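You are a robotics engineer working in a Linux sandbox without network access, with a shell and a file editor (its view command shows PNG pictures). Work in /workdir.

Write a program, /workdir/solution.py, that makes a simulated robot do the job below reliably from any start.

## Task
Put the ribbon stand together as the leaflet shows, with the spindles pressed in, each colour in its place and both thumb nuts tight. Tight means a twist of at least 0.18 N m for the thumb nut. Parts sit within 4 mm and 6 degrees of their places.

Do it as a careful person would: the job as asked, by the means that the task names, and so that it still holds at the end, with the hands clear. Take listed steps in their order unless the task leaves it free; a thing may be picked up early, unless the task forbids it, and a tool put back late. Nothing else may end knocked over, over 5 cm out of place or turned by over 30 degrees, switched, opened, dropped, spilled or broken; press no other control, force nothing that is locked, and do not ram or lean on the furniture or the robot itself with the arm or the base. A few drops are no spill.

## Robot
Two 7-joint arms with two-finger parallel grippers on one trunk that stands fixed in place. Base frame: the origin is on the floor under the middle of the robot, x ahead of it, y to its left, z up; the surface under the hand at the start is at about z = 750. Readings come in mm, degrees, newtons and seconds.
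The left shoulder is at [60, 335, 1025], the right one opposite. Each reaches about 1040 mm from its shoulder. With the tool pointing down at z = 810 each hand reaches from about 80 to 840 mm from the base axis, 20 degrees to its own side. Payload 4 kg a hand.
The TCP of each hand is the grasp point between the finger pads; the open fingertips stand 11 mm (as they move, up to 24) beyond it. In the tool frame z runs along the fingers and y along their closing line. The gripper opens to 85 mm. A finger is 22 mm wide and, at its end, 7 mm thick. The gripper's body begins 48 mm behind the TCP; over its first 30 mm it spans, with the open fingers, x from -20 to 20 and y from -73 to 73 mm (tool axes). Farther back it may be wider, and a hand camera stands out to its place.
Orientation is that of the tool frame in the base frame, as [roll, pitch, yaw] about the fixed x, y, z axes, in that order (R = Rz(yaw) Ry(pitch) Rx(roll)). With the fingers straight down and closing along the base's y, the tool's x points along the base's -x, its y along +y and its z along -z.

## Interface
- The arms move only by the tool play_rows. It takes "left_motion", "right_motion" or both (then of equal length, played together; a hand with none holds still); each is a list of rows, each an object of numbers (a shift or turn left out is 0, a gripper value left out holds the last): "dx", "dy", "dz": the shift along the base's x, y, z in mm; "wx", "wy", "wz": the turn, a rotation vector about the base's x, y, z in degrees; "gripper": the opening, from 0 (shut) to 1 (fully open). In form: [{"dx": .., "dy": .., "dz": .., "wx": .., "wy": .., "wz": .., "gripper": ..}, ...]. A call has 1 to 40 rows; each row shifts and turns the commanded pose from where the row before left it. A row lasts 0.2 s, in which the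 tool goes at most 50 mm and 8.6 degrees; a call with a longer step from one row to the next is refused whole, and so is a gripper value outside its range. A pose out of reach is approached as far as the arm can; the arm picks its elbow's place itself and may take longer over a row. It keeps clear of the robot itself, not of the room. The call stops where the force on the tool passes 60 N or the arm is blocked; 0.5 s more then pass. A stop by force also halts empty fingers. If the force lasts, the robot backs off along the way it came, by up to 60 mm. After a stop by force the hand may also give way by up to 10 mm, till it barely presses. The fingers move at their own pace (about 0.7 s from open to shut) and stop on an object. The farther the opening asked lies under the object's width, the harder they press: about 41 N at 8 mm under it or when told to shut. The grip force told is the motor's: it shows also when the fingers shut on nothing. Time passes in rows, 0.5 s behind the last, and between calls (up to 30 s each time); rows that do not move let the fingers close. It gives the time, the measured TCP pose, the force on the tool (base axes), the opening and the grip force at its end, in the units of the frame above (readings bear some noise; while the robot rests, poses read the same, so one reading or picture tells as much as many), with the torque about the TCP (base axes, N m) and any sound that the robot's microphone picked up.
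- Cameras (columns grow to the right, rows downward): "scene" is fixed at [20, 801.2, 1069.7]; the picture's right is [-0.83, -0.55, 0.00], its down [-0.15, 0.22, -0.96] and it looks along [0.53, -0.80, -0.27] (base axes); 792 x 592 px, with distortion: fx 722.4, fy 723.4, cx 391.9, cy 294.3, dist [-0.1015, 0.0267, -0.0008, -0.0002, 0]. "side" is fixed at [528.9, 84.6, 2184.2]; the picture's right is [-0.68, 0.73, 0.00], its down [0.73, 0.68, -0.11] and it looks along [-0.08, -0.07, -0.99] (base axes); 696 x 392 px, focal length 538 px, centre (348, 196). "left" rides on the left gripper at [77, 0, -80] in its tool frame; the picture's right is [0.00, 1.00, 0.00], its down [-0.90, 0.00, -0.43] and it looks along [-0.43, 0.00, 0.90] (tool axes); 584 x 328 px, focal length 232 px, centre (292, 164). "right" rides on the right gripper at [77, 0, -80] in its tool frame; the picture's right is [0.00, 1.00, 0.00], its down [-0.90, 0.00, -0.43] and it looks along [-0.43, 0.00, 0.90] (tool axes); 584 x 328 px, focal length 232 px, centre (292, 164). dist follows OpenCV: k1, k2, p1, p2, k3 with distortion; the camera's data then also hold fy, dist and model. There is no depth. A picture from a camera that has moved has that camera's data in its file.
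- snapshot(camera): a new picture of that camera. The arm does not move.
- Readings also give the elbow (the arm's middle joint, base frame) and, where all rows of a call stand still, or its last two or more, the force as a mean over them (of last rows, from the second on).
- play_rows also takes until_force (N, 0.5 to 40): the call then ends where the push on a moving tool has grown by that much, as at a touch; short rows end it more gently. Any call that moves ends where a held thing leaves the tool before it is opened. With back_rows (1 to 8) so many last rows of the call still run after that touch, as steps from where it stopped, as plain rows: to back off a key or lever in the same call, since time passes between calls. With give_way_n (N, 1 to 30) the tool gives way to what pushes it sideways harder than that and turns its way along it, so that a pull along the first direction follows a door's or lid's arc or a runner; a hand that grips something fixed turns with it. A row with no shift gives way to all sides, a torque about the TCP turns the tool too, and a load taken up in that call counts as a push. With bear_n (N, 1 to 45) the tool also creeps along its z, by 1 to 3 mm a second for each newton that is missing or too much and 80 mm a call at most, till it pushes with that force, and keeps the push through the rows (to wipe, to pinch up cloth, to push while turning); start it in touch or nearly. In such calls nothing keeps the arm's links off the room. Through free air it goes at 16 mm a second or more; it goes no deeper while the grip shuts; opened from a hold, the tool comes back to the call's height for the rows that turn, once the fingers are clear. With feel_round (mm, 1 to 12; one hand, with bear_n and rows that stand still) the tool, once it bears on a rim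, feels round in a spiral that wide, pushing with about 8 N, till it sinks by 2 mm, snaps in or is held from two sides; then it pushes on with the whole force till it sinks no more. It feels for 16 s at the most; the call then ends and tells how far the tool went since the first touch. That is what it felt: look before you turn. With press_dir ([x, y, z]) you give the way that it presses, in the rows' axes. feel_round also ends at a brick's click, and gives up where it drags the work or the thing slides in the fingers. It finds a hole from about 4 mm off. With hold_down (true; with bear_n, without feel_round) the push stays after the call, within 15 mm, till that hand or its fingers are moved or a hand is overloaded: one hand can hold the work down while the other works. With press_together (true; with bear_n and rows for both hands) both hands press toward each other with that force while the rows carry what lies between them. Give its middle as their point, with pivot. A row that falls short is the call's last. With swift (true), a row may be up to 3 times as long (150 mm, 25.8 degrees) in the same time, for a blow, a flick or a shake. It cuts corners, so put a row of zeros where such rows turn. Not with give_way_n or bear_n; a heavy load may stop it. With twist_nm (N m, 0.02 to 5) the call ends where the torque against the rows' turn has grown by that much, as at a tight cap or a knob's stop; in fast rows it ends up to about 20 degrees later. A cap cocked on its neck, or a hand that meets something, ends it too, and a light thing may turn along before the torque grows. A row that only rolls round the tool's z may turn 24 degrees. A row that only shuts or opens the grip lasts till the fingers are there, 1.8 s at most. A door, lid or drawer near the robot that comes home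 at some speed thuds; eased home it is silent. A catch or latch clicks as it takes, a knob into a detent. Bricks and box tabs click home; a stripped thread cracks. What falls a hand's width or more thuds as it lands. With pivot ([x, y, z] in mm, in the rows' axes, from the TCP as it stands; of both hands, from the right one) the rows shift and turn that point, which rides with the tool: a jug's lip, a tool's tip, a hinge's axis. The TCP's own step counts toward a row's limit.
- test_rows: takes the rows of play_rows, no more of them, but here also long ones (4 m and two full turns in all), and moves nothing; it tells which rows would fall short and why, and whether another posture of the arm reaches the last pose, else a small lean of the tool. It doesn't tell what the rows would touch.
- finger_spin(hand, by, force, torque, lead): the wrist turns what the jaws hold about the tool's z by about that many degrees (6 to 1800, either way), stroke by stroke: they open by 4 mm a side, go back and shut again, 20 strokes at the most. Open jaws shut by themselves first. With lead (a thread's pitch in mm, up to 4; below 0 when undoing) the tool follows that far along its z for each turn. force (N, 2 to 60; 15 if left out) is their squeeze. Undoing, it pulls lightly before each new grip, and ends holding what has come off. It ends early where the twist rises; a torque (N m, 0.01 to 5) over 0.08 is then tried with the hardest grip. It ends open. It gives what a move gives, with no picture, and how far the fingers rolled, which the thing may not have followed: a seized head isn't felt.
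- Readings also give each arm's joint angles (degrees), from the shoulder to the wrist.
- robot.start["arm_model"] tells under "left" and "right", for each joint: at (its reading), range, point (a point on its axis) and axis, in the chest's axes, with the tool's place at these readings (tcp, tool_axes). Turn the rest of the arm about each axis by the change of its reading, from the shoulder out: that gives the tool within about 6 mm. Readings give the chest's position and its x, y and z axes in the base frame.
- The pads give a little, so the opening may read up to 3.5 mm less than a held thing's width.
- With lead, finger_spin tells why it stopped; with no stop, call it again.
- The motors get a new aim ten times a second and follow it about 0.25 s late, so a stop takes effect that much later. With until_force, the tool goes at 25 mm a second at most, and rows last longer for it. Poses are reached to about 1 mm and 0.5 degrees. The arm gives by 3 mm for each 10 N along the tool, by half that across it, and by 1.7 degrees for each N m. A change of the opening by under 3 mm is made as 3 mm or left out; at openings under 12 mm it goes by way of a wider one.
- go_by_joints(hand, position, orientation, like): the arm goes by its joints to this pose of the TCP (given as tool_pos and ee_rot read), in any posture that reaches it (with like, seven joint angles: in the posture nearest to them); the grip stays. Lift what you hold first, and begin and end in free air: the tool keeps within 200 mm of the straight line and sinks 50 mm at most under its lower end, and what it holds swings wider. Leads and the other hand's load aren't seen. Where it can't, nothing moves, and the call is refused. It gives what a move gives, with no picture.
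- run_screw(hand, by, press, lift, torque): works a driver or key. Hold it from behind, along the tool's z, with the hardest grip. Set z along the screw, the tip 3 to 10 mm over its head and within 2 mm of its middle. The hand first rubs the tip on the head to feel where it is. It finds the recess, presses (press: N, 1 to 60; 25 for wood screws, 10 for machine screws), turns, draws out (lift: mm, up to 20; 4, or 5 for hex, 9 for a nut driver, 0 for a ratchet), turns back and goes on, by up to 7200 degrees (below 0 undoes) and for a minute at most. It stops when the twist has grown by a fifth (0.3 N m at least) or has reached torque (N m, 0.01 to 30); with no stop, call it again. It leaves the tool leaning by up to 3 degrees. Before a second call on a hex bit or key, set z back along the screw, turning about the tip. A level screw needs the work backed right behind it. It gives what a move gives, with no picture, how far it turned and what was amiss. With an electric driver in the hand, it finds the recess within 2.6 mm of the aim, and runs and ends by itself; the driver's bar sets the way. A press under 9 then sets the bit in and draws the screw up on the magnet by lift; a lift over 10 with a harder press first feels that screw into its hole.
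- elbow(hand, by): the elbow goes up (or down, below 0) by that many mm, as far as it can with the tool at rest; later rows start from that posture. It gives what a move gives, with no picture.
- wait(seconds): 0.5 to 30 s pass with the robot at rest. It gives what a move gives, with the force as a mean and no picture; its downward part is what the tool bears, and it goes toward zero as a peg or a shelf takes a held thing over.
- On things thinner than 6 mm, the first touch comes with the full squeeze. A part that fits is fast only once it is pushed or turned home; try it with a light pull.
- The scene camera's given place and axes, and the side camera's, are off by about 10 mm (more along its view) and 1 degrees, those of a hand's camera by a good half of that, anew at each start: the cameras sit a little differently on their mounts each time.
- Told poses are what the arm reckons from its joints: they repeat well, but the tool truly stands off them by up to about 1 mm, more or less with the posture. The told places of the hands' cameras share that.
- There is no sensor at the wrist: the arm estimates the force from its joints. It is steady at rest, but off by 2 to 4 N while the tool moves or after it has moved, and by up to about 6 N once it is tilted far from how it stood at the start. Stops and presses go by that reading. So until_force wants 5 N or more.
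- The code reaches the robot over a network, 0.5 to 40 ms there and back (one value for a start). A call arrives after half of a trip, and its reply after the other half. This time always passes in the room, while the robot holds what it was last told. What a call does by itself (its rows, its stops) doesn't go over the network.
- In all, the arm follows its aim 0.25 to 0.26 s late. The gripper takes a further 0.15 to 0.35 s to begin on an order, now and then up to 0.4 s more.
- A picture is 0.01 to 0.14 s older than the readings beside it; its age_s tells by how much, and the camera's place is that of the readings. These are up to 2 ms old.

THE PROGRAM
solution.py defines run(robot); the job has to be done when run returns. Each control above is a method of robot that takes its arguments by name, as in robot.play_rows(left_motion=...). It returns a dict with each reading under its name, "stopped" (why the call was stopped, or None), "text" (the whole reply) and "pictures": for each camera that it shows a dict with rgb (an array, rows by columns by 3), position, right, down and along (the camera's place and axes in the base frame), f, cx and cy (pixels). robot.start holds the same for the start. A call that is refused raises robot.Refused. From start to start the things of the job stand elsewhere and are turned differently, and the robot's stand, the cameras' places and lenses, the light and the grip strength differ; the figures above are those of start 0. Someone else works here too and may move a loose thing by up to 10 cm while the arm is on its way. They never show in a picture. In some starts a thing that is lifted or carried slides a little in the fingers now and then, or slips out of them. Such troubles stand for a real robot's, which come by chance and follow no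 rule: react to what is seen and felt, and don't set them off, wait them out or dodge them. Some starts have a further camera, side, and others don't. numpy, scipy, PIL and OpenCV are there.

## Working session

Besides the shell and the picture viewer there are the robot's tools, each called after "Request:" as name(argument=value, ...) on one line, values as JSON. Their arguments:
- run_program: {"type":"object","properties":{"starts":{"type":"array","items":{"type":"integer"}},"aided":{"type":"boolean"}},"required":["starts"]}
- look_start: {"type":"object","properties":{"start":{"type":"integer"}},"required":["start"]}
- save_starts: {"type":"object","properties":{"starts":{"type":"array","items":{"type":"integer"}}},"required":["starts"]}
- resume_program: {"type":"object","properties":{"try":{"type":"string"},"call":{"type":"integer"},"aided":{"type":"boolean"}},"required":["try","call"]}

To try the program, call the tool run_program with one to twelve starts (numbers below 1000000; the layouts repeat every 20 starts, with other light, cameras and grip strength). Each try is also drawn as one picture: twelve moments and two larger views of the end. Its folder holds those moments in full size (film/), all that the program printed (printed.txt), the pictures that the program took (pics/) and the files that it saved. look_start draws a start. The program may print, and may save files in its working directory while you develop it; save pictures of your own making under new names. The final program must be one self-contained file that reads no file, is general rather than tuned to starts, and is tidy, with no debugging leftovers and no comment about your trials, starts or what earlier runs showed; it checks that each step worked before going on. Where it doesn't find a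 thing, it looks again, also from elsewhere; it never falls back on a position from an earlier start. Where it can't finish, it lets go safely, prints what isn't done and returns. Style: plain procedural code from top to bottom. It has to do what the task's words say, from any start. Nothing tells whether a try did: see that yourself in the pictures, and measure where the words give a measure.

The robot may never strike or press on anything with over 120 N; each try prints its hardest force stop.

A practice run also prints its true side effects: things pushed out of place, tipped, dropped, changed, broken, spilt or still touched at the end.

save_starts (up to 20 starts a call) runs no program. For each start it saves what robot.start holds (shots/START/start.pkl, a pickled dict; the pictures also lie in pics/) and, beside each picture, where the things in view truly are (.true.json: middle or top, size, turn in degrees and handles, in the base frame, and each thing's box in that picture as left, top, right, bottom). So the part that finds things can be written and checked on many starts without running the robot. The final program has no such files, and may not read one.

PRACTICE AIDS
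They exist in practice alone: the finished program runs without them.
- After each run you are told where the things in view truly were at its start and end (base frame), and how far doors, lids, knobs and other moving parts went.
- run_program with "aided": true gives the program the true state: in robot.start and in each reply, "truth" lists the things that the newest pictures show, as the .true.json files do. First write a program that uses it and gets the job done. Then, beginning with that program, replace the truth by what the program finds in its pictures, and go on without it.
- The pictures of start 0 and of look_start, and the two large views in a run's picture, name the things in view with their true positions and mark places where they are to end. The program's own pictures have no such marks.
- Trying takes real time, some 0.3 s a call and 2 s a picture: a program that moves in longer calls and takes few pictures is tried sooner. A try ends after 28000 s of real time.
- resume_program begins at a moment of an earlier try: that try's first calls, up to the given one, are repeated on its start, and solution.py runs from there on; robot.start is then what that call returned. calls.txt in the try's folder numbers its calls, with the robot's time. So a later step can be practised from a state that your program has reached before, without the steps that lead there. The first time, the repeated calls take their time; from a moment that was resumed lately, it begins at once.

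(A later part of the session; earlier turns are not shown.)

Request:
run_program(starts=[120,121,122,124,125,126,127,128,129,131,133,136])

```text
start 120: the program ran to its end; ended at 999 s after 413 calls; force stops 0; side effects: none; picture: runs/020_start120/film.png
truly, at the start (base frame, mm): ribbon stand base middle [515.0, 0.0, 818.0], turned -90.0 degrees; white ribbon spool middle [462.0, 359.0, 775.0], turned -90.0 degrees; red ribbon spool middle [380.0, -403.0, 764.0], turned -90.0 degrees; pink ribbon spool middle [380.0, 403.0, 764.0], turned -90.0 degrees; yellow ribbon spool middle [484.0, -402.0, 768.0], turned 109.0 degrees; green ribbon spool middle [380.0, 227.0, 768.0], turned -90.0 degrees; purple ribbon spool middle [380.0, -227.0, 768.0], turned -90.0 degrees; black ribbon spool middle [380.0, 315.0, 764.0], turned -90.0 degrees; orange ribbon spool middle [462.0, -271.0, 764.0], turned -90.0 degrees; blue ribbon spool middle [380.0, -315.0, 764.0], turned -90.0 degrees; brown ribbon spool middle [462.0, 271.0, 764.0], turned -90.0 degrees; ribbon guide middle [538.0, -315.0, 774.0], turned -90.0 degrees; top bar middle [362.0, -10.0, 756.0], turned -92.0 degrees; spindle middle [530.0, 405.0, 813.0], turned -90.0 degrees; spindle middle [530.0, 350.0, 813.0], turned -90.0 degrees; spindle middle [530.0, 295.0, 813.0], turned -90.0 degrees
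truly, at the end (base frame, mm): ribbon stand base middle [515.0, 0.0, 818.0], turned -90.0 degrees; white ribbon spool middle [534.0, 82.0, 795.0], turned -114.0 degrees; red ribbon spool middle [533.0, 81.0, 827.0], turned -58.0 degrees; pink ribbon spool middle [534.0, 81.0, 848.0], turned -115.0 degrees; yellow ribbon spool middle [533.0, 0.0, 788.0], turned 116.0 degrees; green ribbon spool middle [534.0, -1.0, 816.0], turned -91.0 degrees; purple ribbon spool middle [533.0, -1.0, 844.0], turned -89.0 degrees; black ribbon spool middle [534.0, -83.0, 785.0], turned -102.0 degrees; orange ribbon spool middle [533.0, -83.0, 806.0], turned -80.0 degrees; blue ribbon spool middle [533.0, -83.0, 827.0], turned -74.0 degrees; brown ribbon spool middle [533.0, -83.0, 848.0], turned -90.0 degrees; ribbon guide middle [473.0, -1.0, 791.0], turned -90.0 degrees; top bar middle [534.0, -1.0, 871.0], turned -90.0 degrees; spindle middle [533.0, -82.0, 817.0], turned -99.0 degrees; spindle middle [533.0, 0.0, 817.0], turned -87.0 degrees; spindle middle [533.0, 82.0, 817.0], turned -94.0 degrees
The ribbon stand is put together.
clock 998.6 pictures 89

start 121: the program ran to its end; ended at 1002 s after 418 calls; force stops 0; side effects: none; picture: runs/020_start121/film.png
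truly, at the start (base frame, mm): ribbon stand base middle [562.0, 48.0, 818.0], turned -164.0 degrees; white ribbon spool middle [462.0, 409.0, 775.0], turned -90.0 degrees; red ribbon spool middle [375.0, -345.0, 764.0], turned -90.0 degrees; pink ribbon spool middle [380.0, 453.0, 764.0], turned -90.0 degrees; yellow ribbon spool middle [457.0, -300.0, 768.0], turned -90.0 degrees; green ribbon spool middle [380.0, 277.0, 768.0], turned -90.0 degrees; purple ribbon spool middle [374.0, -169.0, 768.0], turned -90.0 degrees; black ribbon spool middle [380.0, 365.0, 764.0], turned -90.0 degrees; orange ribbon spool middle [456.0, -212.0, 764.0], turned -90.0 degrees; blue ribbon spool middle [375.0, -257.0, 764.0], turned -90.0 degrees; brown ribbon spool middle [462.0, 321.0, 764.0], turned -90.0 degrees; ribbon guide middle [533.0, -256.0, 774.0], turned -90.0 degrees; top bar middle [375.0, 50.0, 756.0], turned -90.0 degrees; spindle middle [530.0, 455.0, 813.0], turned -90.0 degrees; spindle middle [530.0, 400.0, 813.0], turned -90.0 degrees; spindle middle [530.0, 345.0, 813.0], turned -90.0 degrees
truly, at the end (base frame, mm): ribbon stand base middle [562.0, 48.0, 818.0], turned -164.0 degrees; white ribbon spool middle [646.0, 54.0, 795.0], turned -93.0 degrees; red ribbon spool middle [645.0, 53.0, 827.0], turned -82.0 degrees; pink ribbon spool middle [646.0, 54.0, 848.0], turned -96.0 degrees; yellow ribbon spool middle [567.0, 30.0, 788.0], turned -87.0 degrees; green ribbon spool middle [566.0, 30.0, 816.0], turned -95.0 degrees; purple ribbon spool middle [566.0, 30.0, 844.0], turned -90.0 degrees; black ribbon spool middle [488.0, 7.0, 785.0], turned -86.0 degrees; orange ribbon spool middle [488.0, 7.0, 806.0], turned -91.0 degrees; blue ribbon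 spool middle [488.0, 7.0, 827.0], turned -89.0 degrees; brown ribbon spool middle [487.0, 7.0, 848.0], turned -93.0 degrees; ribbon guide middle [550.0, 88.0, 791.0], turned -164.0 degrees; top bar middle [566.0, 31.0, 871.0], turned 17.0 degrees; spindle middle [488.0, 7.0, 817.0], turned -94.0 degrees; spindle middle [567.0, 31.0, 817.0], turned -89.0 degrees; spindle middle [646.0, 54.0, 817.0], turned -93.0 degrees
The ribbon stand is put together.
clock 1002.2 pictures 92

start 122: the program ran to its end; ended at 989 s after 407 calls; force stops 0; side effects: none; picture: runs/020_start122/film.png
truly, at the start (base frame, mm): ribbon stand base middle [515.0, 50.0, 818.0], turned -90.0 degrees; white ribbon spool middle [473.0, 464.0, 775.0], turned 175.0 degrees; red ribbon spool middle [379.0, -343.0, 764.0], turned -90.0 degrees; pink ribbon spool middle [380.0, 453.0, 764.0], turned -90.0 degrees; yellow ribbon spool middle [461.0, -299.0, 768.0], turned -90.0 degrees; green ribbon spool middle [380.0, 277.0, 768.0], turned -90.0 degrees; purple ribbon spool middle [379.0, -167.0, 768.0], turned -90.0 degrees; black ribbon spool middle [380.0, 365.0, 764.0], turned -90.0 degrees; orange ribbon spool middle [461.0, -211.0, 764.0], turned -90.0 degrees; blue ribbon spool middle [379.0, -255.0, 764.0], turned -90.0 degrees; brown ribbon spool middle [462.0, 321.0, 764.0], turned -90.0 degrees; ribbon guide middle [537.0, -255.0, 774.0], turned -90.0 degrees; top bar middle [364.0, 60.0, 756.0], turned -84.0 degrees; spindle middle [530.0, 455.0, 813.0], turned -90.0 degrees; spindle middle [530.0, 400.0, 813.0], turned -90.0 degrees; spindle middle [530.0, 345.0, 813.0], turned -90.0 degrees
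truly, at the end (base frame, mm): ribbon stand base middle [515.0, 50.0, 818.0], turned -90.0 degrees; white ribbon spool middle [533.0, 133.0, 795.0], turned 135.0 degrees; red ribbon spool middle [533.0, 132.0, 827.0], turned -68.0 degrees; pink ribbon spool middle [533.0, 133.0, 848.0], turned -125.0 degrees; yellow ribbon spool middle [533.0, 50.0, 788.0], turned -87.0 degrees; green ribbon spool middle [532.0, 51.0, 816.0], turned -95.0 degrees; purple ribbon spool middle [532.0, 50.0, 844.0], turned -86.0 degrees; black ribbon spool middle [533.0, -31.0, 785.0], turned -118.0 degrees; orange ribbon spool middle [532.0, -32.0, 806.0], turned -89.0 degrees; blue ribbon spool middle [532.0, -32.0, 827.0], turned -88.0 degrees; brown ribbon spool middle [532.0, -32.0, 848.0], turned -102.0 degrees; ribbon guide middle [473.0, 50.0, 791.0], turned -90.0 degrees; top bar middle [532.0, 50.0, 871.0], turned -90.0 degrees; spindle middle [533.0, 50.0, 817.0], turned -87.0 degrees; spindle middle [533.0, -32.0, 817.0], turned -103.0 degrees; spindle middle [533.0, 132.0, 817.0], turned -98.0 degrees
The ribbon stand is put together.
clock 988.8 pictures 89

start 124: the program ran to its end; ended at 973 s after 403 calls; force stops 0; side effects: none; picture: runs/020_start124/film.png
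truly, at the start (base frame, mm): ribbon stand base middle [542.0, 127.0, 818.0], turned 1.0 degrees; white ribbon spool middle [419.0, 556.0, 775.0], turned 63.0 degrees; red ribbon spool middle [330.0, -253.0, 764.0], turned -90.0 degrees; pink ribbon spool middle [339.0, 559.0, 764.0], turned -92.0 degrees; yellow ribbon spool middle [430.0, -249.0, 768.0], turned -45.0 degrees; green ribbon spool middle [333.0, 383.0, 768.0], turned -92.0 degrees; purple ribbon spool middle [330.0, -77.0, 768.0], turned -90.0 degrees; black ribbon spool middle [336.0, 471.0, 764.0], turned -92.0 degrees; orange ribbon spool middle [412.0, -121.0, 764.0], turned -90.0 degrees; blue ribbon spool middle [330.0, -165.0, 764.0], turned -90.0 degrees; brown ribbon spool middle [416.0, 424.0, 764.0], turned -92.0 degrees; ribbon guide middle [488.0, -165.0, 774.0], turned -90.0 degrees; top bar middle [321.0, 137.0, 756.0], turned -84.0 degrees; spindle middle [489.0, 555.0, 813.0], turned -92.0 degrees; spindle middle [487.0, 500.0, 813.0], turned -92.0 degrees; spindle middle [485.0, 445.0, 813.0], turned -92.0 degrees
truly, at the end (base frame, mm): ribbon stand base middle [541.0, 127.0, 818.0], turned 1.0 degrees; white ribbon spool middle [459.0, 144.0, 795.0], turned 63.0 degrees; red ribbon spool middle [459.0, 143.0, 827.0], turned -89.0 degrees; pink ribbon spool middle [458.0, 144.0, 848.0], turned -93.0 degrees; yellow ribbon spool middle [541.0, 145.0, 788.0], turned -47.0 degrees; green ribbon spool middle [540.0, 145.0, 816.0], turned -92.0 degrees; purple ribbon spool middle [541.0, 145.0, 844.0], turned -87.0 degrees; black ribbon spool middle [623.0, 147.0, 785.0], turned -105.0 degrees; orange ribbon spool middle [623.0, 146.0, 806.0], turned -87.0 degrees; blue ribbon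 spool middle [623.0, 146.0, 827.0], turned -81.0 degrees; brown ribbon spool middle [623.0, 147.0, 848.0], turned -93.0 degrees; ribbon guide middle [541.0, 85.0, 791.0], turned 1.0 degrees; top bar middle [541.0, 145.0, 871.0], turned 1.0 degrees; spindle middle [623.0, 146.0, 817.0], turned -98.0 degrees; spindle middle [541.0, 145.0, 817.0], turned -111.0 degrees; spindle middle [459.0, 144.0, 817.0], turned -92.0 degrees
The ribbon stand is put together.
clock 973.1 pictures 89

start 125: the program ran to its end; ended at 1010 s after 421 calls; force stops 0; side effects: none; picture: runs/020_start125/film.png
truly, at the start (base frame, mm): ribbon stand base middle [515.0, 0.0, 818.0], turned -90.0 degrees; white ribbon spool middle [468.0, 364.0, 775.0], turned -90.0 degrees; red ribbon spool middle [380.0, -403.0, 764.0], turned -90.0 degrees; pink ribbon spool middle [386.0, 408.0, 764.0], turned -90.0 degrees; yellow ribbon spool middle [454.0, -372.0, 768.0], turned 100.0 degrees; green ribbon spool middle [386.0, 232.0, 768.0], turned -90.0 degrees; purple ribbon spool middle [380.0, -227.0, 768.0], turned -90.0 degrees; black ribbon spool middle [386.0, 320.0, 764.0], turned -90.0 degrees; orange ribbon spool middle [462.0, -271.0, 764.0], turned -90.0 degrees; blue ribbon spool middle [380.0, -315.0, 764.0], turned -90.0 degrees; brown ribbon spool middle [468.0, 276.0, 764.0], turned -90.0 degrees; ribbon guide middle [538.0, -315.0, 774.0], turned -90.0 degrees; top bar middle [362.0, -16.0, 756.0], turned -94.0 degrees; spindle middle [536.0, 410.0, 813.0], turned -90.0 degrees; spindle middle [536.0, 355.0, 813.0], turned -90.0 degrees; spindle middle [536.0, 300.0, 813.0], turned -90.0 degrees
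truly, at the end (base frame, mm): ribbon stand base middle [515.0, 0.0, 818.0], turned -90.0 degrees; white ribbon spool middle [533.0, 81.0, 795.0], turned -114.0 degrees; red ribbon spool middle [533.0, 82.0, 827.0], turned -61.0 degrees; pink ribbon spool middle [534.0, 82.0, 848.0], turned -115.0 degrees; yellow ribbon spool middle [533.0, -1.0, 788.0], turned 99.0 degrees; green ribbon spool middle [533.0, 0.0, 816.0], turned -92.0 degrees; purple ribbon spool middle [533.0, 0.0, 844.0], turned -90.0 degrees; black ribbon spool middle [533.0, -82.0, 785.0], turned -104.0 degrees; orange ribbon spool middle [533.0, -83.0, 806.0], turned -67.0 degrees; blue ribbon spool middle [533.0, -82.0, 827.0], turned -74.0 degrees; brown ribbon spool middle [533.0, -82.0, 848.0], turned -91.0 degrees; ribbon guide middle [473.0, -1.0, 791.0], turned -90.0 degrees; top bar middle [533.0, 0.0, 871.0], turned -90.0 degrees; spindle middle [533.0, -82.0, 817.0], turned -101.0 degrees; spindle middle [533.0, 0.0, 817.0], turned -87.0 degrees; spindle middle [533.0, 82.0, 817.0], turned -90.0 degrees
The ribbon stand is put together.
clock 1010.4 pictures 95

start 126: the program ran to its end; ended at 1003 s after 409 calls; force stops 0; side effects: none; picture: runs/020_start126/film.png
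truly, at the start (base frame, mm): ribbon stand base middle [665.0, 50.0, 818.0], turned -90.0 degrees; white ribbon spool middle [617.0, 453.0, 775.0], turned -113.0 degrees; red ribbon spool middle [530.0, -353.0, 764.0], turned -90.0 degrees; pink ribbon spool middle [521.0, 454.0, 764.0], turned -36.0 degrees; yellow ribbon spool middle [602.0, -318.0, 768.0], turned 8.0 degrees; green ribbon spool middle [530.0, 277.0, 768.0], turned -90.0 degrees; purple ribbon spool middle [530.0, -177.0, 768.0], turned -90.0 degrees; black ribbon spool middle [530.0, 365.0, 764.0], turned -90.0 degrees; orange ribbon spool middle [612.0, -221.0, 764.0], turned -90.0 degrees; blue ribbon spool middle [530.0, -265.0, 764.0], turned -90.0 degrees; brown ribbon spool middle [612.0, 321.0, 764.0], turned -90.0 degrees; ribbon guide middle [688.0, -265.0, 774.0], turned -90.0 degrees; top bar middle [523.0, 56.0, 756.0], turned -88.0 degrees; spindle middle [680.0, 455.0, 813.0], turned -90.0 degrees; spindle middle [680.0, 400.0, 813.0], turned -90.0 degrees; spindle middle [680.0, 345.0, 813.0], turned -90.0 degrees
truly, at the end (base frame, mm): ribbon stand base middle [665.0, 50.0, 818.0], turned -90.0 degrees; white ribbon spool middle [682.0, 133.0, 795.0], turned -143.0 degrees; red ribbon spool middle [682.0, 133.0, 827.0], turned -89.0 degrees; pink ribbon spool middle [682.0, 132.0, 848.0], turned -60.0 degrees; yellow ribbon spool middle [682.0, 50.0, 788.0], turned 5.0 degrees; green ribbon spool middle [682.0, 50.0, 816.0], turned -92.0 degrees; purple ribbon spool middle [682.0, 50.0, 844.0], turned -87.0 degrees; black ribbon spool middle [682.0, -32.0, 785.0], turned -114.0 degrees; orange ribbon spool middle [683.0, -32.0, 806.0], turned -70.0 degrees; blue ribbon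 spool middle [682.0, -33.0, 827.0], turned -73.0 degrees; brown ribbon spool middle [682.0, -32.0, 848.0], turned -91.0 degrees; ribbon guide middle [622.0, 50.0, 791.0], turned -90.0 degrees; top bar middle [682.0, 51.0, 871.0], turned -90.0 degrees; spindle middle [683.0, -32.0, 817.0], turned -100.0 degrees; spindle middle [683.0, 50.0, 817.0], turned -128.0 degrees; spindle middle [683.0, 132.0, 817.0], turned -92.0 degrees
The ribbon stand is put together.
clock 1003.3 pictures 89

start 127: the program ran to its end; ended at 1002 s after 414 calls; force stops 0; side effects: none; picture: runs/020_start127/film.png
truly, at the start (base frame, mm): ribbon stand base middle [615.0, 0.0, 818.0], turned -90.0 degrees; white ribbon spool middle [562.0, 359.0, 775.0], turned -90.0 degrees; red ribbon spool middle [472.0, -400.0, 764.0], turned -90.0 degrees; pink ribbon spool middle [480.0, 403.0, 764.0], turned -90.0 degrees; yellow ribbon spool middle [554.0, -356.0, 768.0], turned -90.0 degrees; green ribbon spool middle [480.0, 227.0, 768.0], turned -90.0 degrees; purple ribbon spool middle [473.0, -224.0, 768.0], turned -90.0 degrees; black ribbon spool middle [480.0, 315.0, 764.0], turned -90.0 degrees; orange ribbon spool middle [554.0, -268.0, 764.0], turned -90.0 degrees; blue ribbon spool middle [472.0, -312.0, 764.0], turned -90.0 degrees; brown ribbon spool middle [562.0, 271.0, 764.0], turned -90.0 degrees; ribbon guide middle [630.0, -313.0, 774.0], turned -90.0 degrees; top bar middle [483.0, -12.0, 756.0], turned -91.0 degrees; spindle middle [630.0, 405.0, 813.0], turned -90.0 degrees; spindle middle [630.0, 350.0, 813.0], turned -90.0 degrees; spindle middle [630.0, 295.0, 813.0], turned -90.0 degrees
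truly, at the end (base frame, mm): ribbon stand base middle [615.0, 0.0, 818.0], turned -90.0 degrees; white ribbon spool middle [633.0, 81.0, 795.0], turned -109.0 degrees; red ribbon spool middle [633.0, 81.0, 827.0], turned -69.0 degrees; pink ribbon spool middle [634.0, 81.0, 848.0], turned -115.0 degrees; yellow ribbon spool middle [633.0, 1.0, 788.0], turned -84.0 degrees; green ribbon spool middle [634.0, 0.0, 816.0], turned -90.0 degrees; purple ribbon spool middle [633.0, -1.0, 844.0], turned -91.0 degrees; black ribbon spool middle [633.0, -82.0, 785.0], turned -99.0 degrees; orange ribbon spool middle [633.0, -83.0, 806.0], turned -78.0 degrees; blue ribbon spool middle [633.0, -83.0, 827.0], turned -78.0 degrees; brown ribbon spool middle [634.0, -83.0, 848.0], turned -95.0 degrees; ribbon guide middle [573.0, -1.0, 791.0], turned -90.0 degrees; top bar middle [633.0, -1.0, 871.0], turned -90.0 degrees; spindle middle [633.0, 82.0, 817.0], turned -97.0 degrees; spindle middle [633.0, 0.0, 817.0], turned -90.0 degrees; spindle middle [633.0, -82.0, 817.0], turned -90.0 degrees
The ribbon stand is put together.
clock 1001.5 pictures 89

start 128: the program ran to its end; ended at 1014 s after 417 calls; force stops 0; side effects: none; picture: runs/020_start128/film.png
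truly, at the start (base frame, mm): ribbon stand base middle [615.0, 100.0, 818.0], turned -90.0 degrees; white ribbon spool middle [562.0, 459.0, 775.0], turned -90.0 degrees; red ribbon spool middle [480.0, -303.0, 764.0], turned -90.0 degrees; pink ribbon spool middle [480.0, 503.0, 764.0], turned -90.0 degrees; yellow ribbon spool middle [570.0, -280.0, 768.0], turned -35.0 degrees; green ribbon spool middle [480.0, 327.0, 768.0], turned -90.0 degrees; purple ribbon spool middle [480.0, -127.0, 768.0], turned -90.0 degrees; black ribbon spool middle [480.0, 415.0, 764.0], turned -90.0 degrees; orange ribbon spool middle [562.0, -171.0, 764.0], turned -90.0 degrees; blue ribbon spool middle [480.0, -215.0, 764.0], turned -90.0 degrees; brown ribbon spool middle [562.0, 371.0, 764.0], turned -90.0 degrees; ribbon guide middle [638.0, -215.0, 774.0], turned -90.0 degrees; top bar middle [466.0, 83.0, 756.0], turned -86.0 degrees; spindle middle [630.0, 505.0, 813.0], turned -90.0 degrees; spindle middle [630.0, 450.0, 813.0], turned -90.0 degrees; spindle middle [630.0, 395.0, 813.0], turned -90.0 degrees
truly, at the end (base frame, mm): ribbon stand base middle [615.0, 100.0, 818.0], turned -90.0 degrees; white ribbon spool middle [634.0, 182.0, 795.0], turned -130.0 degrees; red ribbon spool middle [633.0, 182.0, 827.0], turned -93.0 degrees; pink ribbon spool middle [633.0, 182.0, 848.0], turned -86.0 degrees; yellow ribbon spool middle [633.0, 100.0, 788.0], turned -38.0 degrees; green ribbon spool middle [633.0, 100.0, 816.0], turned -95.0 degrees; purple ribbon spool middle [633.0, 100.0, 844.0], turned -89.0 degrees; black ribbon spool middle [634.0, 18.0, 785.0], turned -113.0 degrees; orange ribbon spool middle [633.0, 17.0, 806.0], turned -83.0 degrees; blue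 ribbon spool middle [633.0, 17.0, 827.0], turned -82.0 degrees; brown ribbon spool middle [633.0, 18.0, 848.0], turned -107.0 degrees; ribbon guide middle [573.0, 99.0, 791.0], turned -90.0 degrees; top bar middle [634.0, 99.0, 871.0], turned -90.0 degrees; spindle middle [633.0, 18.0, 817.0], turned -104.0 degrees; spindle middle [633.0, 100.0, 817.0], turned -89.0 degrees; spindle middle [633.0, 182.0, 817.0], turned -95.0 degrees
The ribbon stand is put together.
clock 1014.3 pictures 91

start 129: the program ran to its end; ended at 1007 s after 415 calls; force stops 0; side effects: none; picture: runs/020_start129/film.png
truly, at the start (base frame, mm): ribbon stand base middle [565.0, 100.0, 818.0], turned -90.0 degrees; white ribbon spool middle [512.0, 459.0, 775.0], turned -90.0 degrees; red ribbon spool middle [430.0, -303.0, 764.0], turned -90.0 degrees; pink ribbon spool middle [430.0, 503.0, 764.0], turned -90.0 degrees; yellow ribbon spool middle [512.0, -259.0, 768.0], turned -90.0 degrees; green ribbon spool middle [430.0, 327.0, 768.0], turned -90.0 degrees; purple ribbon spool middle [430.0, -127.0, 768.0], turned -90.0 degrees; black ribbon spool middle [430.0, 415.0, 764.0], turned -90.0 degrees; orange ribbon spool middle [512.0, -171.0, 764.0], turned -90.0 degrees; blue ribbon spool middle [430.0, -215.0, 764.0], turned -90.0 degrees; brown ribbon spool middle [512.0, 371.0, 764.0], turned -90.0 degrees; ribbon guide middle [588.0, -215.0, 774.0], turned -90.0 degrees; top bar middle [425.0, 100.0, 756.0], turned -90.0 degrees; spindle middle [580.0, 505.0, 813.0], turned -90.0 degrees; spindle middle [580.0, 450.0, 813.0], turned -90.0 degrees; spindle middle [580.0, 395.0, 813.0], turned -90.0 degrees
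truly, at the end (base frame, mm): ribbon stand base middle [565.0, 100.0, 818.0], turned -90.0 degrees; white ribbon spool middle [584.0, 182.0, 795.0], turned -123.0 degrees; red ribbon spool middle [583.0, 182.0, 827.0], turned -90.0 degrees; pink ribbon spool middle [583.0, 181.0, 848.0], turned -123.0 degrees; yellow ribbon spool middle [583.0, 99.0, 788.0], turned -91.0 degrees; green ribbon spool middle [583.0, 100.0, 816.0], turned -97.0 degrees; purple ribbon spool middle [584.0, 100.0, 844.0], turned -87.0 degrees; black ribbon spool middle [584.0, 18.0, 785.0], turned -118.0 degrees; orange ribbon spool middle [583.0, 17.0, 806.0], turned -85.0 degrees; blue ribbon spool middle [583.0, 18.0, 827.0], turned -90.0 degrees; brown ribbon spool middle [584.0, 18.0, 848.0], turned -110.0 degrees; ribbon guide middle [523.0, 99.0, 791.0], turned -90.0 degrees; top bar middle [584.0, 100.0, 871.0], turned -90.0 degrees; spindle middle [583.0, 18.0, 817.0], turned -116.0 degrees; spindle middle [583.0, 100.0, 817.0], turned -86.0 degrees; thumb nut middle [583.0, 232.0, 884.0], turned -112.0 degrees
The ribbon stand is put together.
clock 1006.6 pictures 89

start 131: the program ran to its end; ended at 1179 s after 657 calls; force stops 0; side effects: none; picture: runs/020_start131/film.png
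truly, at the start (base frame, mm): ribbon stand base middle [678.0, 13.0, 818.0], turned -177.0 degrees; white ribbon spool middle [562.0, 359.0, 775.0], turned -90.0 degrees; red ribbon spool middle [480.0, -403.0, 764.0], turned -90.0 degrees; pink ribbon spool middle [480.0, 403.0, 764.0], turned -90.0 degrees; yellow ribbon spool middle [562.0, -359.0, 768.0], turned -90.0 degrees; green ribbon spool middle [480.0, 227.0, 768.0], turned -90.0 degrees; purple ribbon spool middle [480.0, -227.0, 768.0], turned -90.0 degrees; black ribbon spool middle [480.0, 315.0, 764.0], turned -90.0 degrees; orange ribbon spool middle [562.0, -271.0, 764.0], turned -90.0 degrees; blue ribbon spool middle [480.0, -315.0, 764.0], turned -90.0 degrees; brown ribbon spool middle [562.0, 271.0, 764.0], turned -90.0 degrees; ribbon guide middle [638.0, -315.0, 774.0], turned -90.0 degrees; top bar middle [461.0, 5.0, 756.0], turned -91.0 degrees; spindle middle [630.0, 405.0, 813.0], turned -90.0 degrees; spindle middle [630.0, 350.0, 813.0], turned -90.0 degrees; spindle middle [630.0, 295.0, 813.0], turned -90.0 degrees
truly, at the end (base frame, mm): ribbon stand base middle [678.0, 14.0, 818.0], turned -177.0 degrees; white ribbon spool middle [760.0, 0.0, 795.0], turned -95.0 degrees; red ribbon spool middle [761.0, -1.0, 827.0], turned -88.0 degrees; pink ribbon spool middle [761.0, -1.0, 848.0], turned -93.0 degrees; yellow ribbon spool middle [679.0, -5.0, 788.0], turned -89.0 degrees; green ribbon spool middle [679.0, -5.0, 816.0], turned -99.0 degrees; purple ribbon spool middle [679.0, -5.0, 844.0], turned -93.0 degrees; black ribbon spool middle [597.0, -8.0, 785.0], turned -89.0 degrees; orange ribbon spool middle [597.0, -8.0, 806.0], turned -90.0 degrees; blue ribbon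 spool middle [597.0, -9.0, 827.0], turned -85.0 degrees; brown ribbon spool middle [597.0, -8.0, 848.0], turned -91.0 degrees; ribbon guide middle [676.0, 56.0, 791.0], turned -177.0 degrees; top bar middle [680.0, -4.0, 871.0], turned -177.0 degrees; spindle middle [597.0, -8.0, 817.0], turned -90.0 degrees; spindle middle [679.0, -4.0, 817.0], turned -135.0 degrees; spindle middle [761.0, 0.0, 817.0], turned -120.0 degrees
The ribbon stand is put together.
clock 1179.0 pictures 91

start 133: the program ran to its end; ended at 1237 s after 735 calls; force stops 0; side effects: none; picture: runs/020_start133/film.png
truly, at the start (base frame, mm): ribbon stand base middle [685.0, 37.0, 818.0], turned 168.0 degrees; white ribbon spool middle [562.0, 409.0, 775.0], turned -90.0 degrees; red ribbon spool middle [480.0, -353.0, 764.0], turned -90.0 degrees; pink ribbon spool middle [480.0, 453.0, 764.0], turned -90.0 degrees; yellow ribbon spool middle [560.0, -351.0, 768.0], turned 113.0 degrees; green ribbon spool middle [480.0, 277.0, 768.0], turned -90.0 degrees; purple ribbon spool middle [480.0, -177.0, 768.0], turned -90.0 degrees; black ribbon spool middle [480.0, 365.0, 764.0], turned -90.0 degrees; orange ribbon spool middle [562.0, -221.0, 764.0], turned -90.0 degrees; blue ribbon spool middle [480.0, -265.0, 764.0], turned -90.0 degrees; brown ribbon spool middle [562.0, 321.0, 764.0], turned -90.0 degrees; ribbon guide middle [638.0, -265.0, 774.0], turned -90.0 degrees; top bar middle [463.0, 34.0, 756.0], turned -89.0 degrees; spindle middle [630.0, 455.0, 813.0], turned -90.0 degrees; spindle middle [630.0, 400.0, 813.0], turned -90.0 degrees; spindle middle [630.0, 345.0, 813.0], turned -90.0 degrees
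truly, at the end (base frame, mm): ribbon stand base middle [688.0, 46.0, 818.0], turned 164.0 degrees; white ribbon spool middle [763.0, 7.0, 795.0], turned -113.0 degrees; red ribbon spool middle [761.0, 6.0, 827.0], turned -90.0 degrees; pink ribbon spool middle [763.0, 7.0, 848.0], turned -95.0 degrees; yellow ribbon spool middle [683.0, 29.0, 788.0], turned 108.0 degrees; green ribbon spool middle [683.0, 30.0, 816.0], turned -98.0 degrees; purple ribbon spool middle [683.0, 30.0, 844.0], turned -95.0 degrees; black ribbon spool middle [604.0, 52.0, 785.0], turned -95.0 degrees; orange ribbon spool middle [604.0, 52.0, 806.0], turned -95.0 degrees; blue ribbon spool middle [604.0, 52.0, 827.0], turned -93.0 degrees; brown ribbon spool middle [604.0, 52.0, 848.0], turned -98.0 degrees; ribbon guide middle [700.0, 87.0, 791.0], turned 164.0 degrees; top bar middle [683.0, 30.0, 871.0], turned -16.0 degrees; spindle middle [605.0, 52.0, 817.0], turned -95.0 degrees; spindle middle [762.0, 6.0, 817.0], turned -46.0 degrees; spindle middle [683.0, 29.0, 817.0], turned -98.0 degrees
The ribbon stand is put together.
clock 1237.1 pictures 93

start 136: the program ran to its end; ended at 1071 s after 586 calls; force stops 0; side effects: none; picture: runs/020_start136/film.png
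truly, at the start (base frame, mm): ribbon stand base middle [665.0, 100.0, 818.0], turned -90.0 degrees; white ribbon spool middle [612.0, 459.0, 775.0], turned -90.0 degrees; red ribbon spool middle [530.0, -303.0, 764.0], turned -90.0 degrees; pink ribbon spool middle [530.0, 503.0, 764.0], turned -90.0 degrees; yellow ribbon spool middle [620.0, -305.0, 768.0], turned -165.0 degrees; green ribbon spool middle [530.0, 327.0, 768.0], turned -90.0 degrees; purple ribbon spool middle [530.0, -127.0, 768.0], turned -90.0 degrees; black ribbon spool middle [530.0, 415.0, 764.0], turned -90.0 degrees; orange ribbon spool middle [612.0, -171.0, 764.0], turned -90.0 degrees; blue ribbon spool middle [530.0, -215.0, 764.0], turned -90.0 degrees; brown ribbon spool middle [612.0, 371.0, 764.0], turned -90.0 degrees; ribbon guide middle [688.0, -215.0, 774.0], turned -90.0 degrees; top bar middle [515.0, 101.0, 756.0], turned -90.0 degrees; spindle middle [680.0, 505.0, 813.0], turned -90.0 degrees; spindle middle [680.0, 450.0, 813.0], turned -90.0 degrees; spindle middle [680.0, 395.0, 813.0], turned -90.0 degrees
truly, at the end (base frame, mm): ribbon stand base middle [665.0, 99.0, 818.0], turned -90.0 degrees; white ribbon spool middle [683.0, 182.0, 795.0], turned -126.0 degrees; red ribbon spool middle [684.0, 181.0, 827.0], turned -2.0 degrees; pink ribbon spool middle [684.0, 181.0, 848.0], turned -92.0 degrees; yellow ribbon spool middle [683.0, 99.0, 788.0], turned -140.0 degrees; green ribbon spool middle [684.0, 99.0, 816.0], turned -94.0 degrees; purple ribbon spool middle [683.0, 99.0, 844.0], turned -91.0 degrees; black ribbon spool middle [682.0, 17.0, 785.0], turned -113.0 degrees; orange ribbon spool middle [682.0, 17.0, 806.0], turned -76.0 degrees; blue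 ribbon spool middle [683.0, 17.0, 827.0], turned -92.0 degrees; brown ribbon spool middle [682.0, 17.0, 848.0], turned -106.0 degrees; ribbon guide middle [622.0, 99.0, 791.0], turned -90.0 degrees; top bar middle [682.0, 98.0, 871.0], turned -91.0 degrees; spindle middle [682.0, 17.0, 817.0], turned -101.0 degrees; spindle middle [683.0, 99.0, 817.0], turned -106.0 degrees; spindle middle [683.0, 181.0, 817.0], turned -94.0 degrees
The ribbon stand is put together.
clock 1071.5 pictures 89
```

```bash
cd /workdir; ls; wc -l src/*.py; ls runs | tail -30
```

```text
build.sh
cal0.pkl
col.pkl
core.py
core_old.py
drops.py
e1.py
e2.py
e3.py
e4.py
e5.py
e6.py
e7.py
e8.py
e9.py
ed.py
exp_drop.py
exp_long.py
exp_mishap.py
lg.sh
lib0.py
lib1.py
lying.pkl
mont.py
mot.py
off.py
ov.sh
p1.py
p2.py
p3.py
pics
runs
searches.py
sec.sh
shots
solution.py
src
src_015
src_017
src_019
src_020
start0
sv.py
t1.py
t10.py
t11.py
t12.py
t13.py
t14.py
t15.py
t16.py
t17.py
t18.py
t19.py
t2.py
t20.py
t21.py
t22.py
t23.py
t24.py
t25.py
t26.py
t27.py
t28.py
t29.py
t3.py
t30.py
t31.py
t32.py
t33.py
t34.py
t35.py
t36.py
t37.py
t38.py
t39.py
t4.py
t40.py
t41.py
t42.py
t43.py
t44.py
t5.py
t50.py
t51.py
t52.py
t53.py
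t54.py
t55.py
t56.py
t57.py
t58.py
t59.py
t6.py
t60.py
t61.py
t62.py
t63.py
t64.py
t65.py
t66.py
t67.py
t68.py
t69.py
t7.py
t70.py
t71.py
t72.py
t73.py
t8.py
t80.py
t81.py
t82.py
t83.py
t84.py
t85.py
t86.py
t87.py
t9.py
tilted.pkl
tr.py
v
vz.py
  178 src/a_geom.py
  367 src/b_vision.py
  235 src/c_find.py
  171 src/d_move.py
  168 src/e_plan.py
  463 src/f_job.py
   71 src/z_dev.py
 1653 total
018_start82
018_start83
018_start85
018_start87
018_start88
018_start91
018_start93
018_start94
018_start96
018_start99
019_start80
019_start82
019_start85
019_start87
019_start88
019_start93
019_start94
019_start99
020_start120
020_start121
020_start122
020_start124
020_start125
020_start126
020_start127
020_start128
020_start129
020_start131
020_start133
020_start136
```

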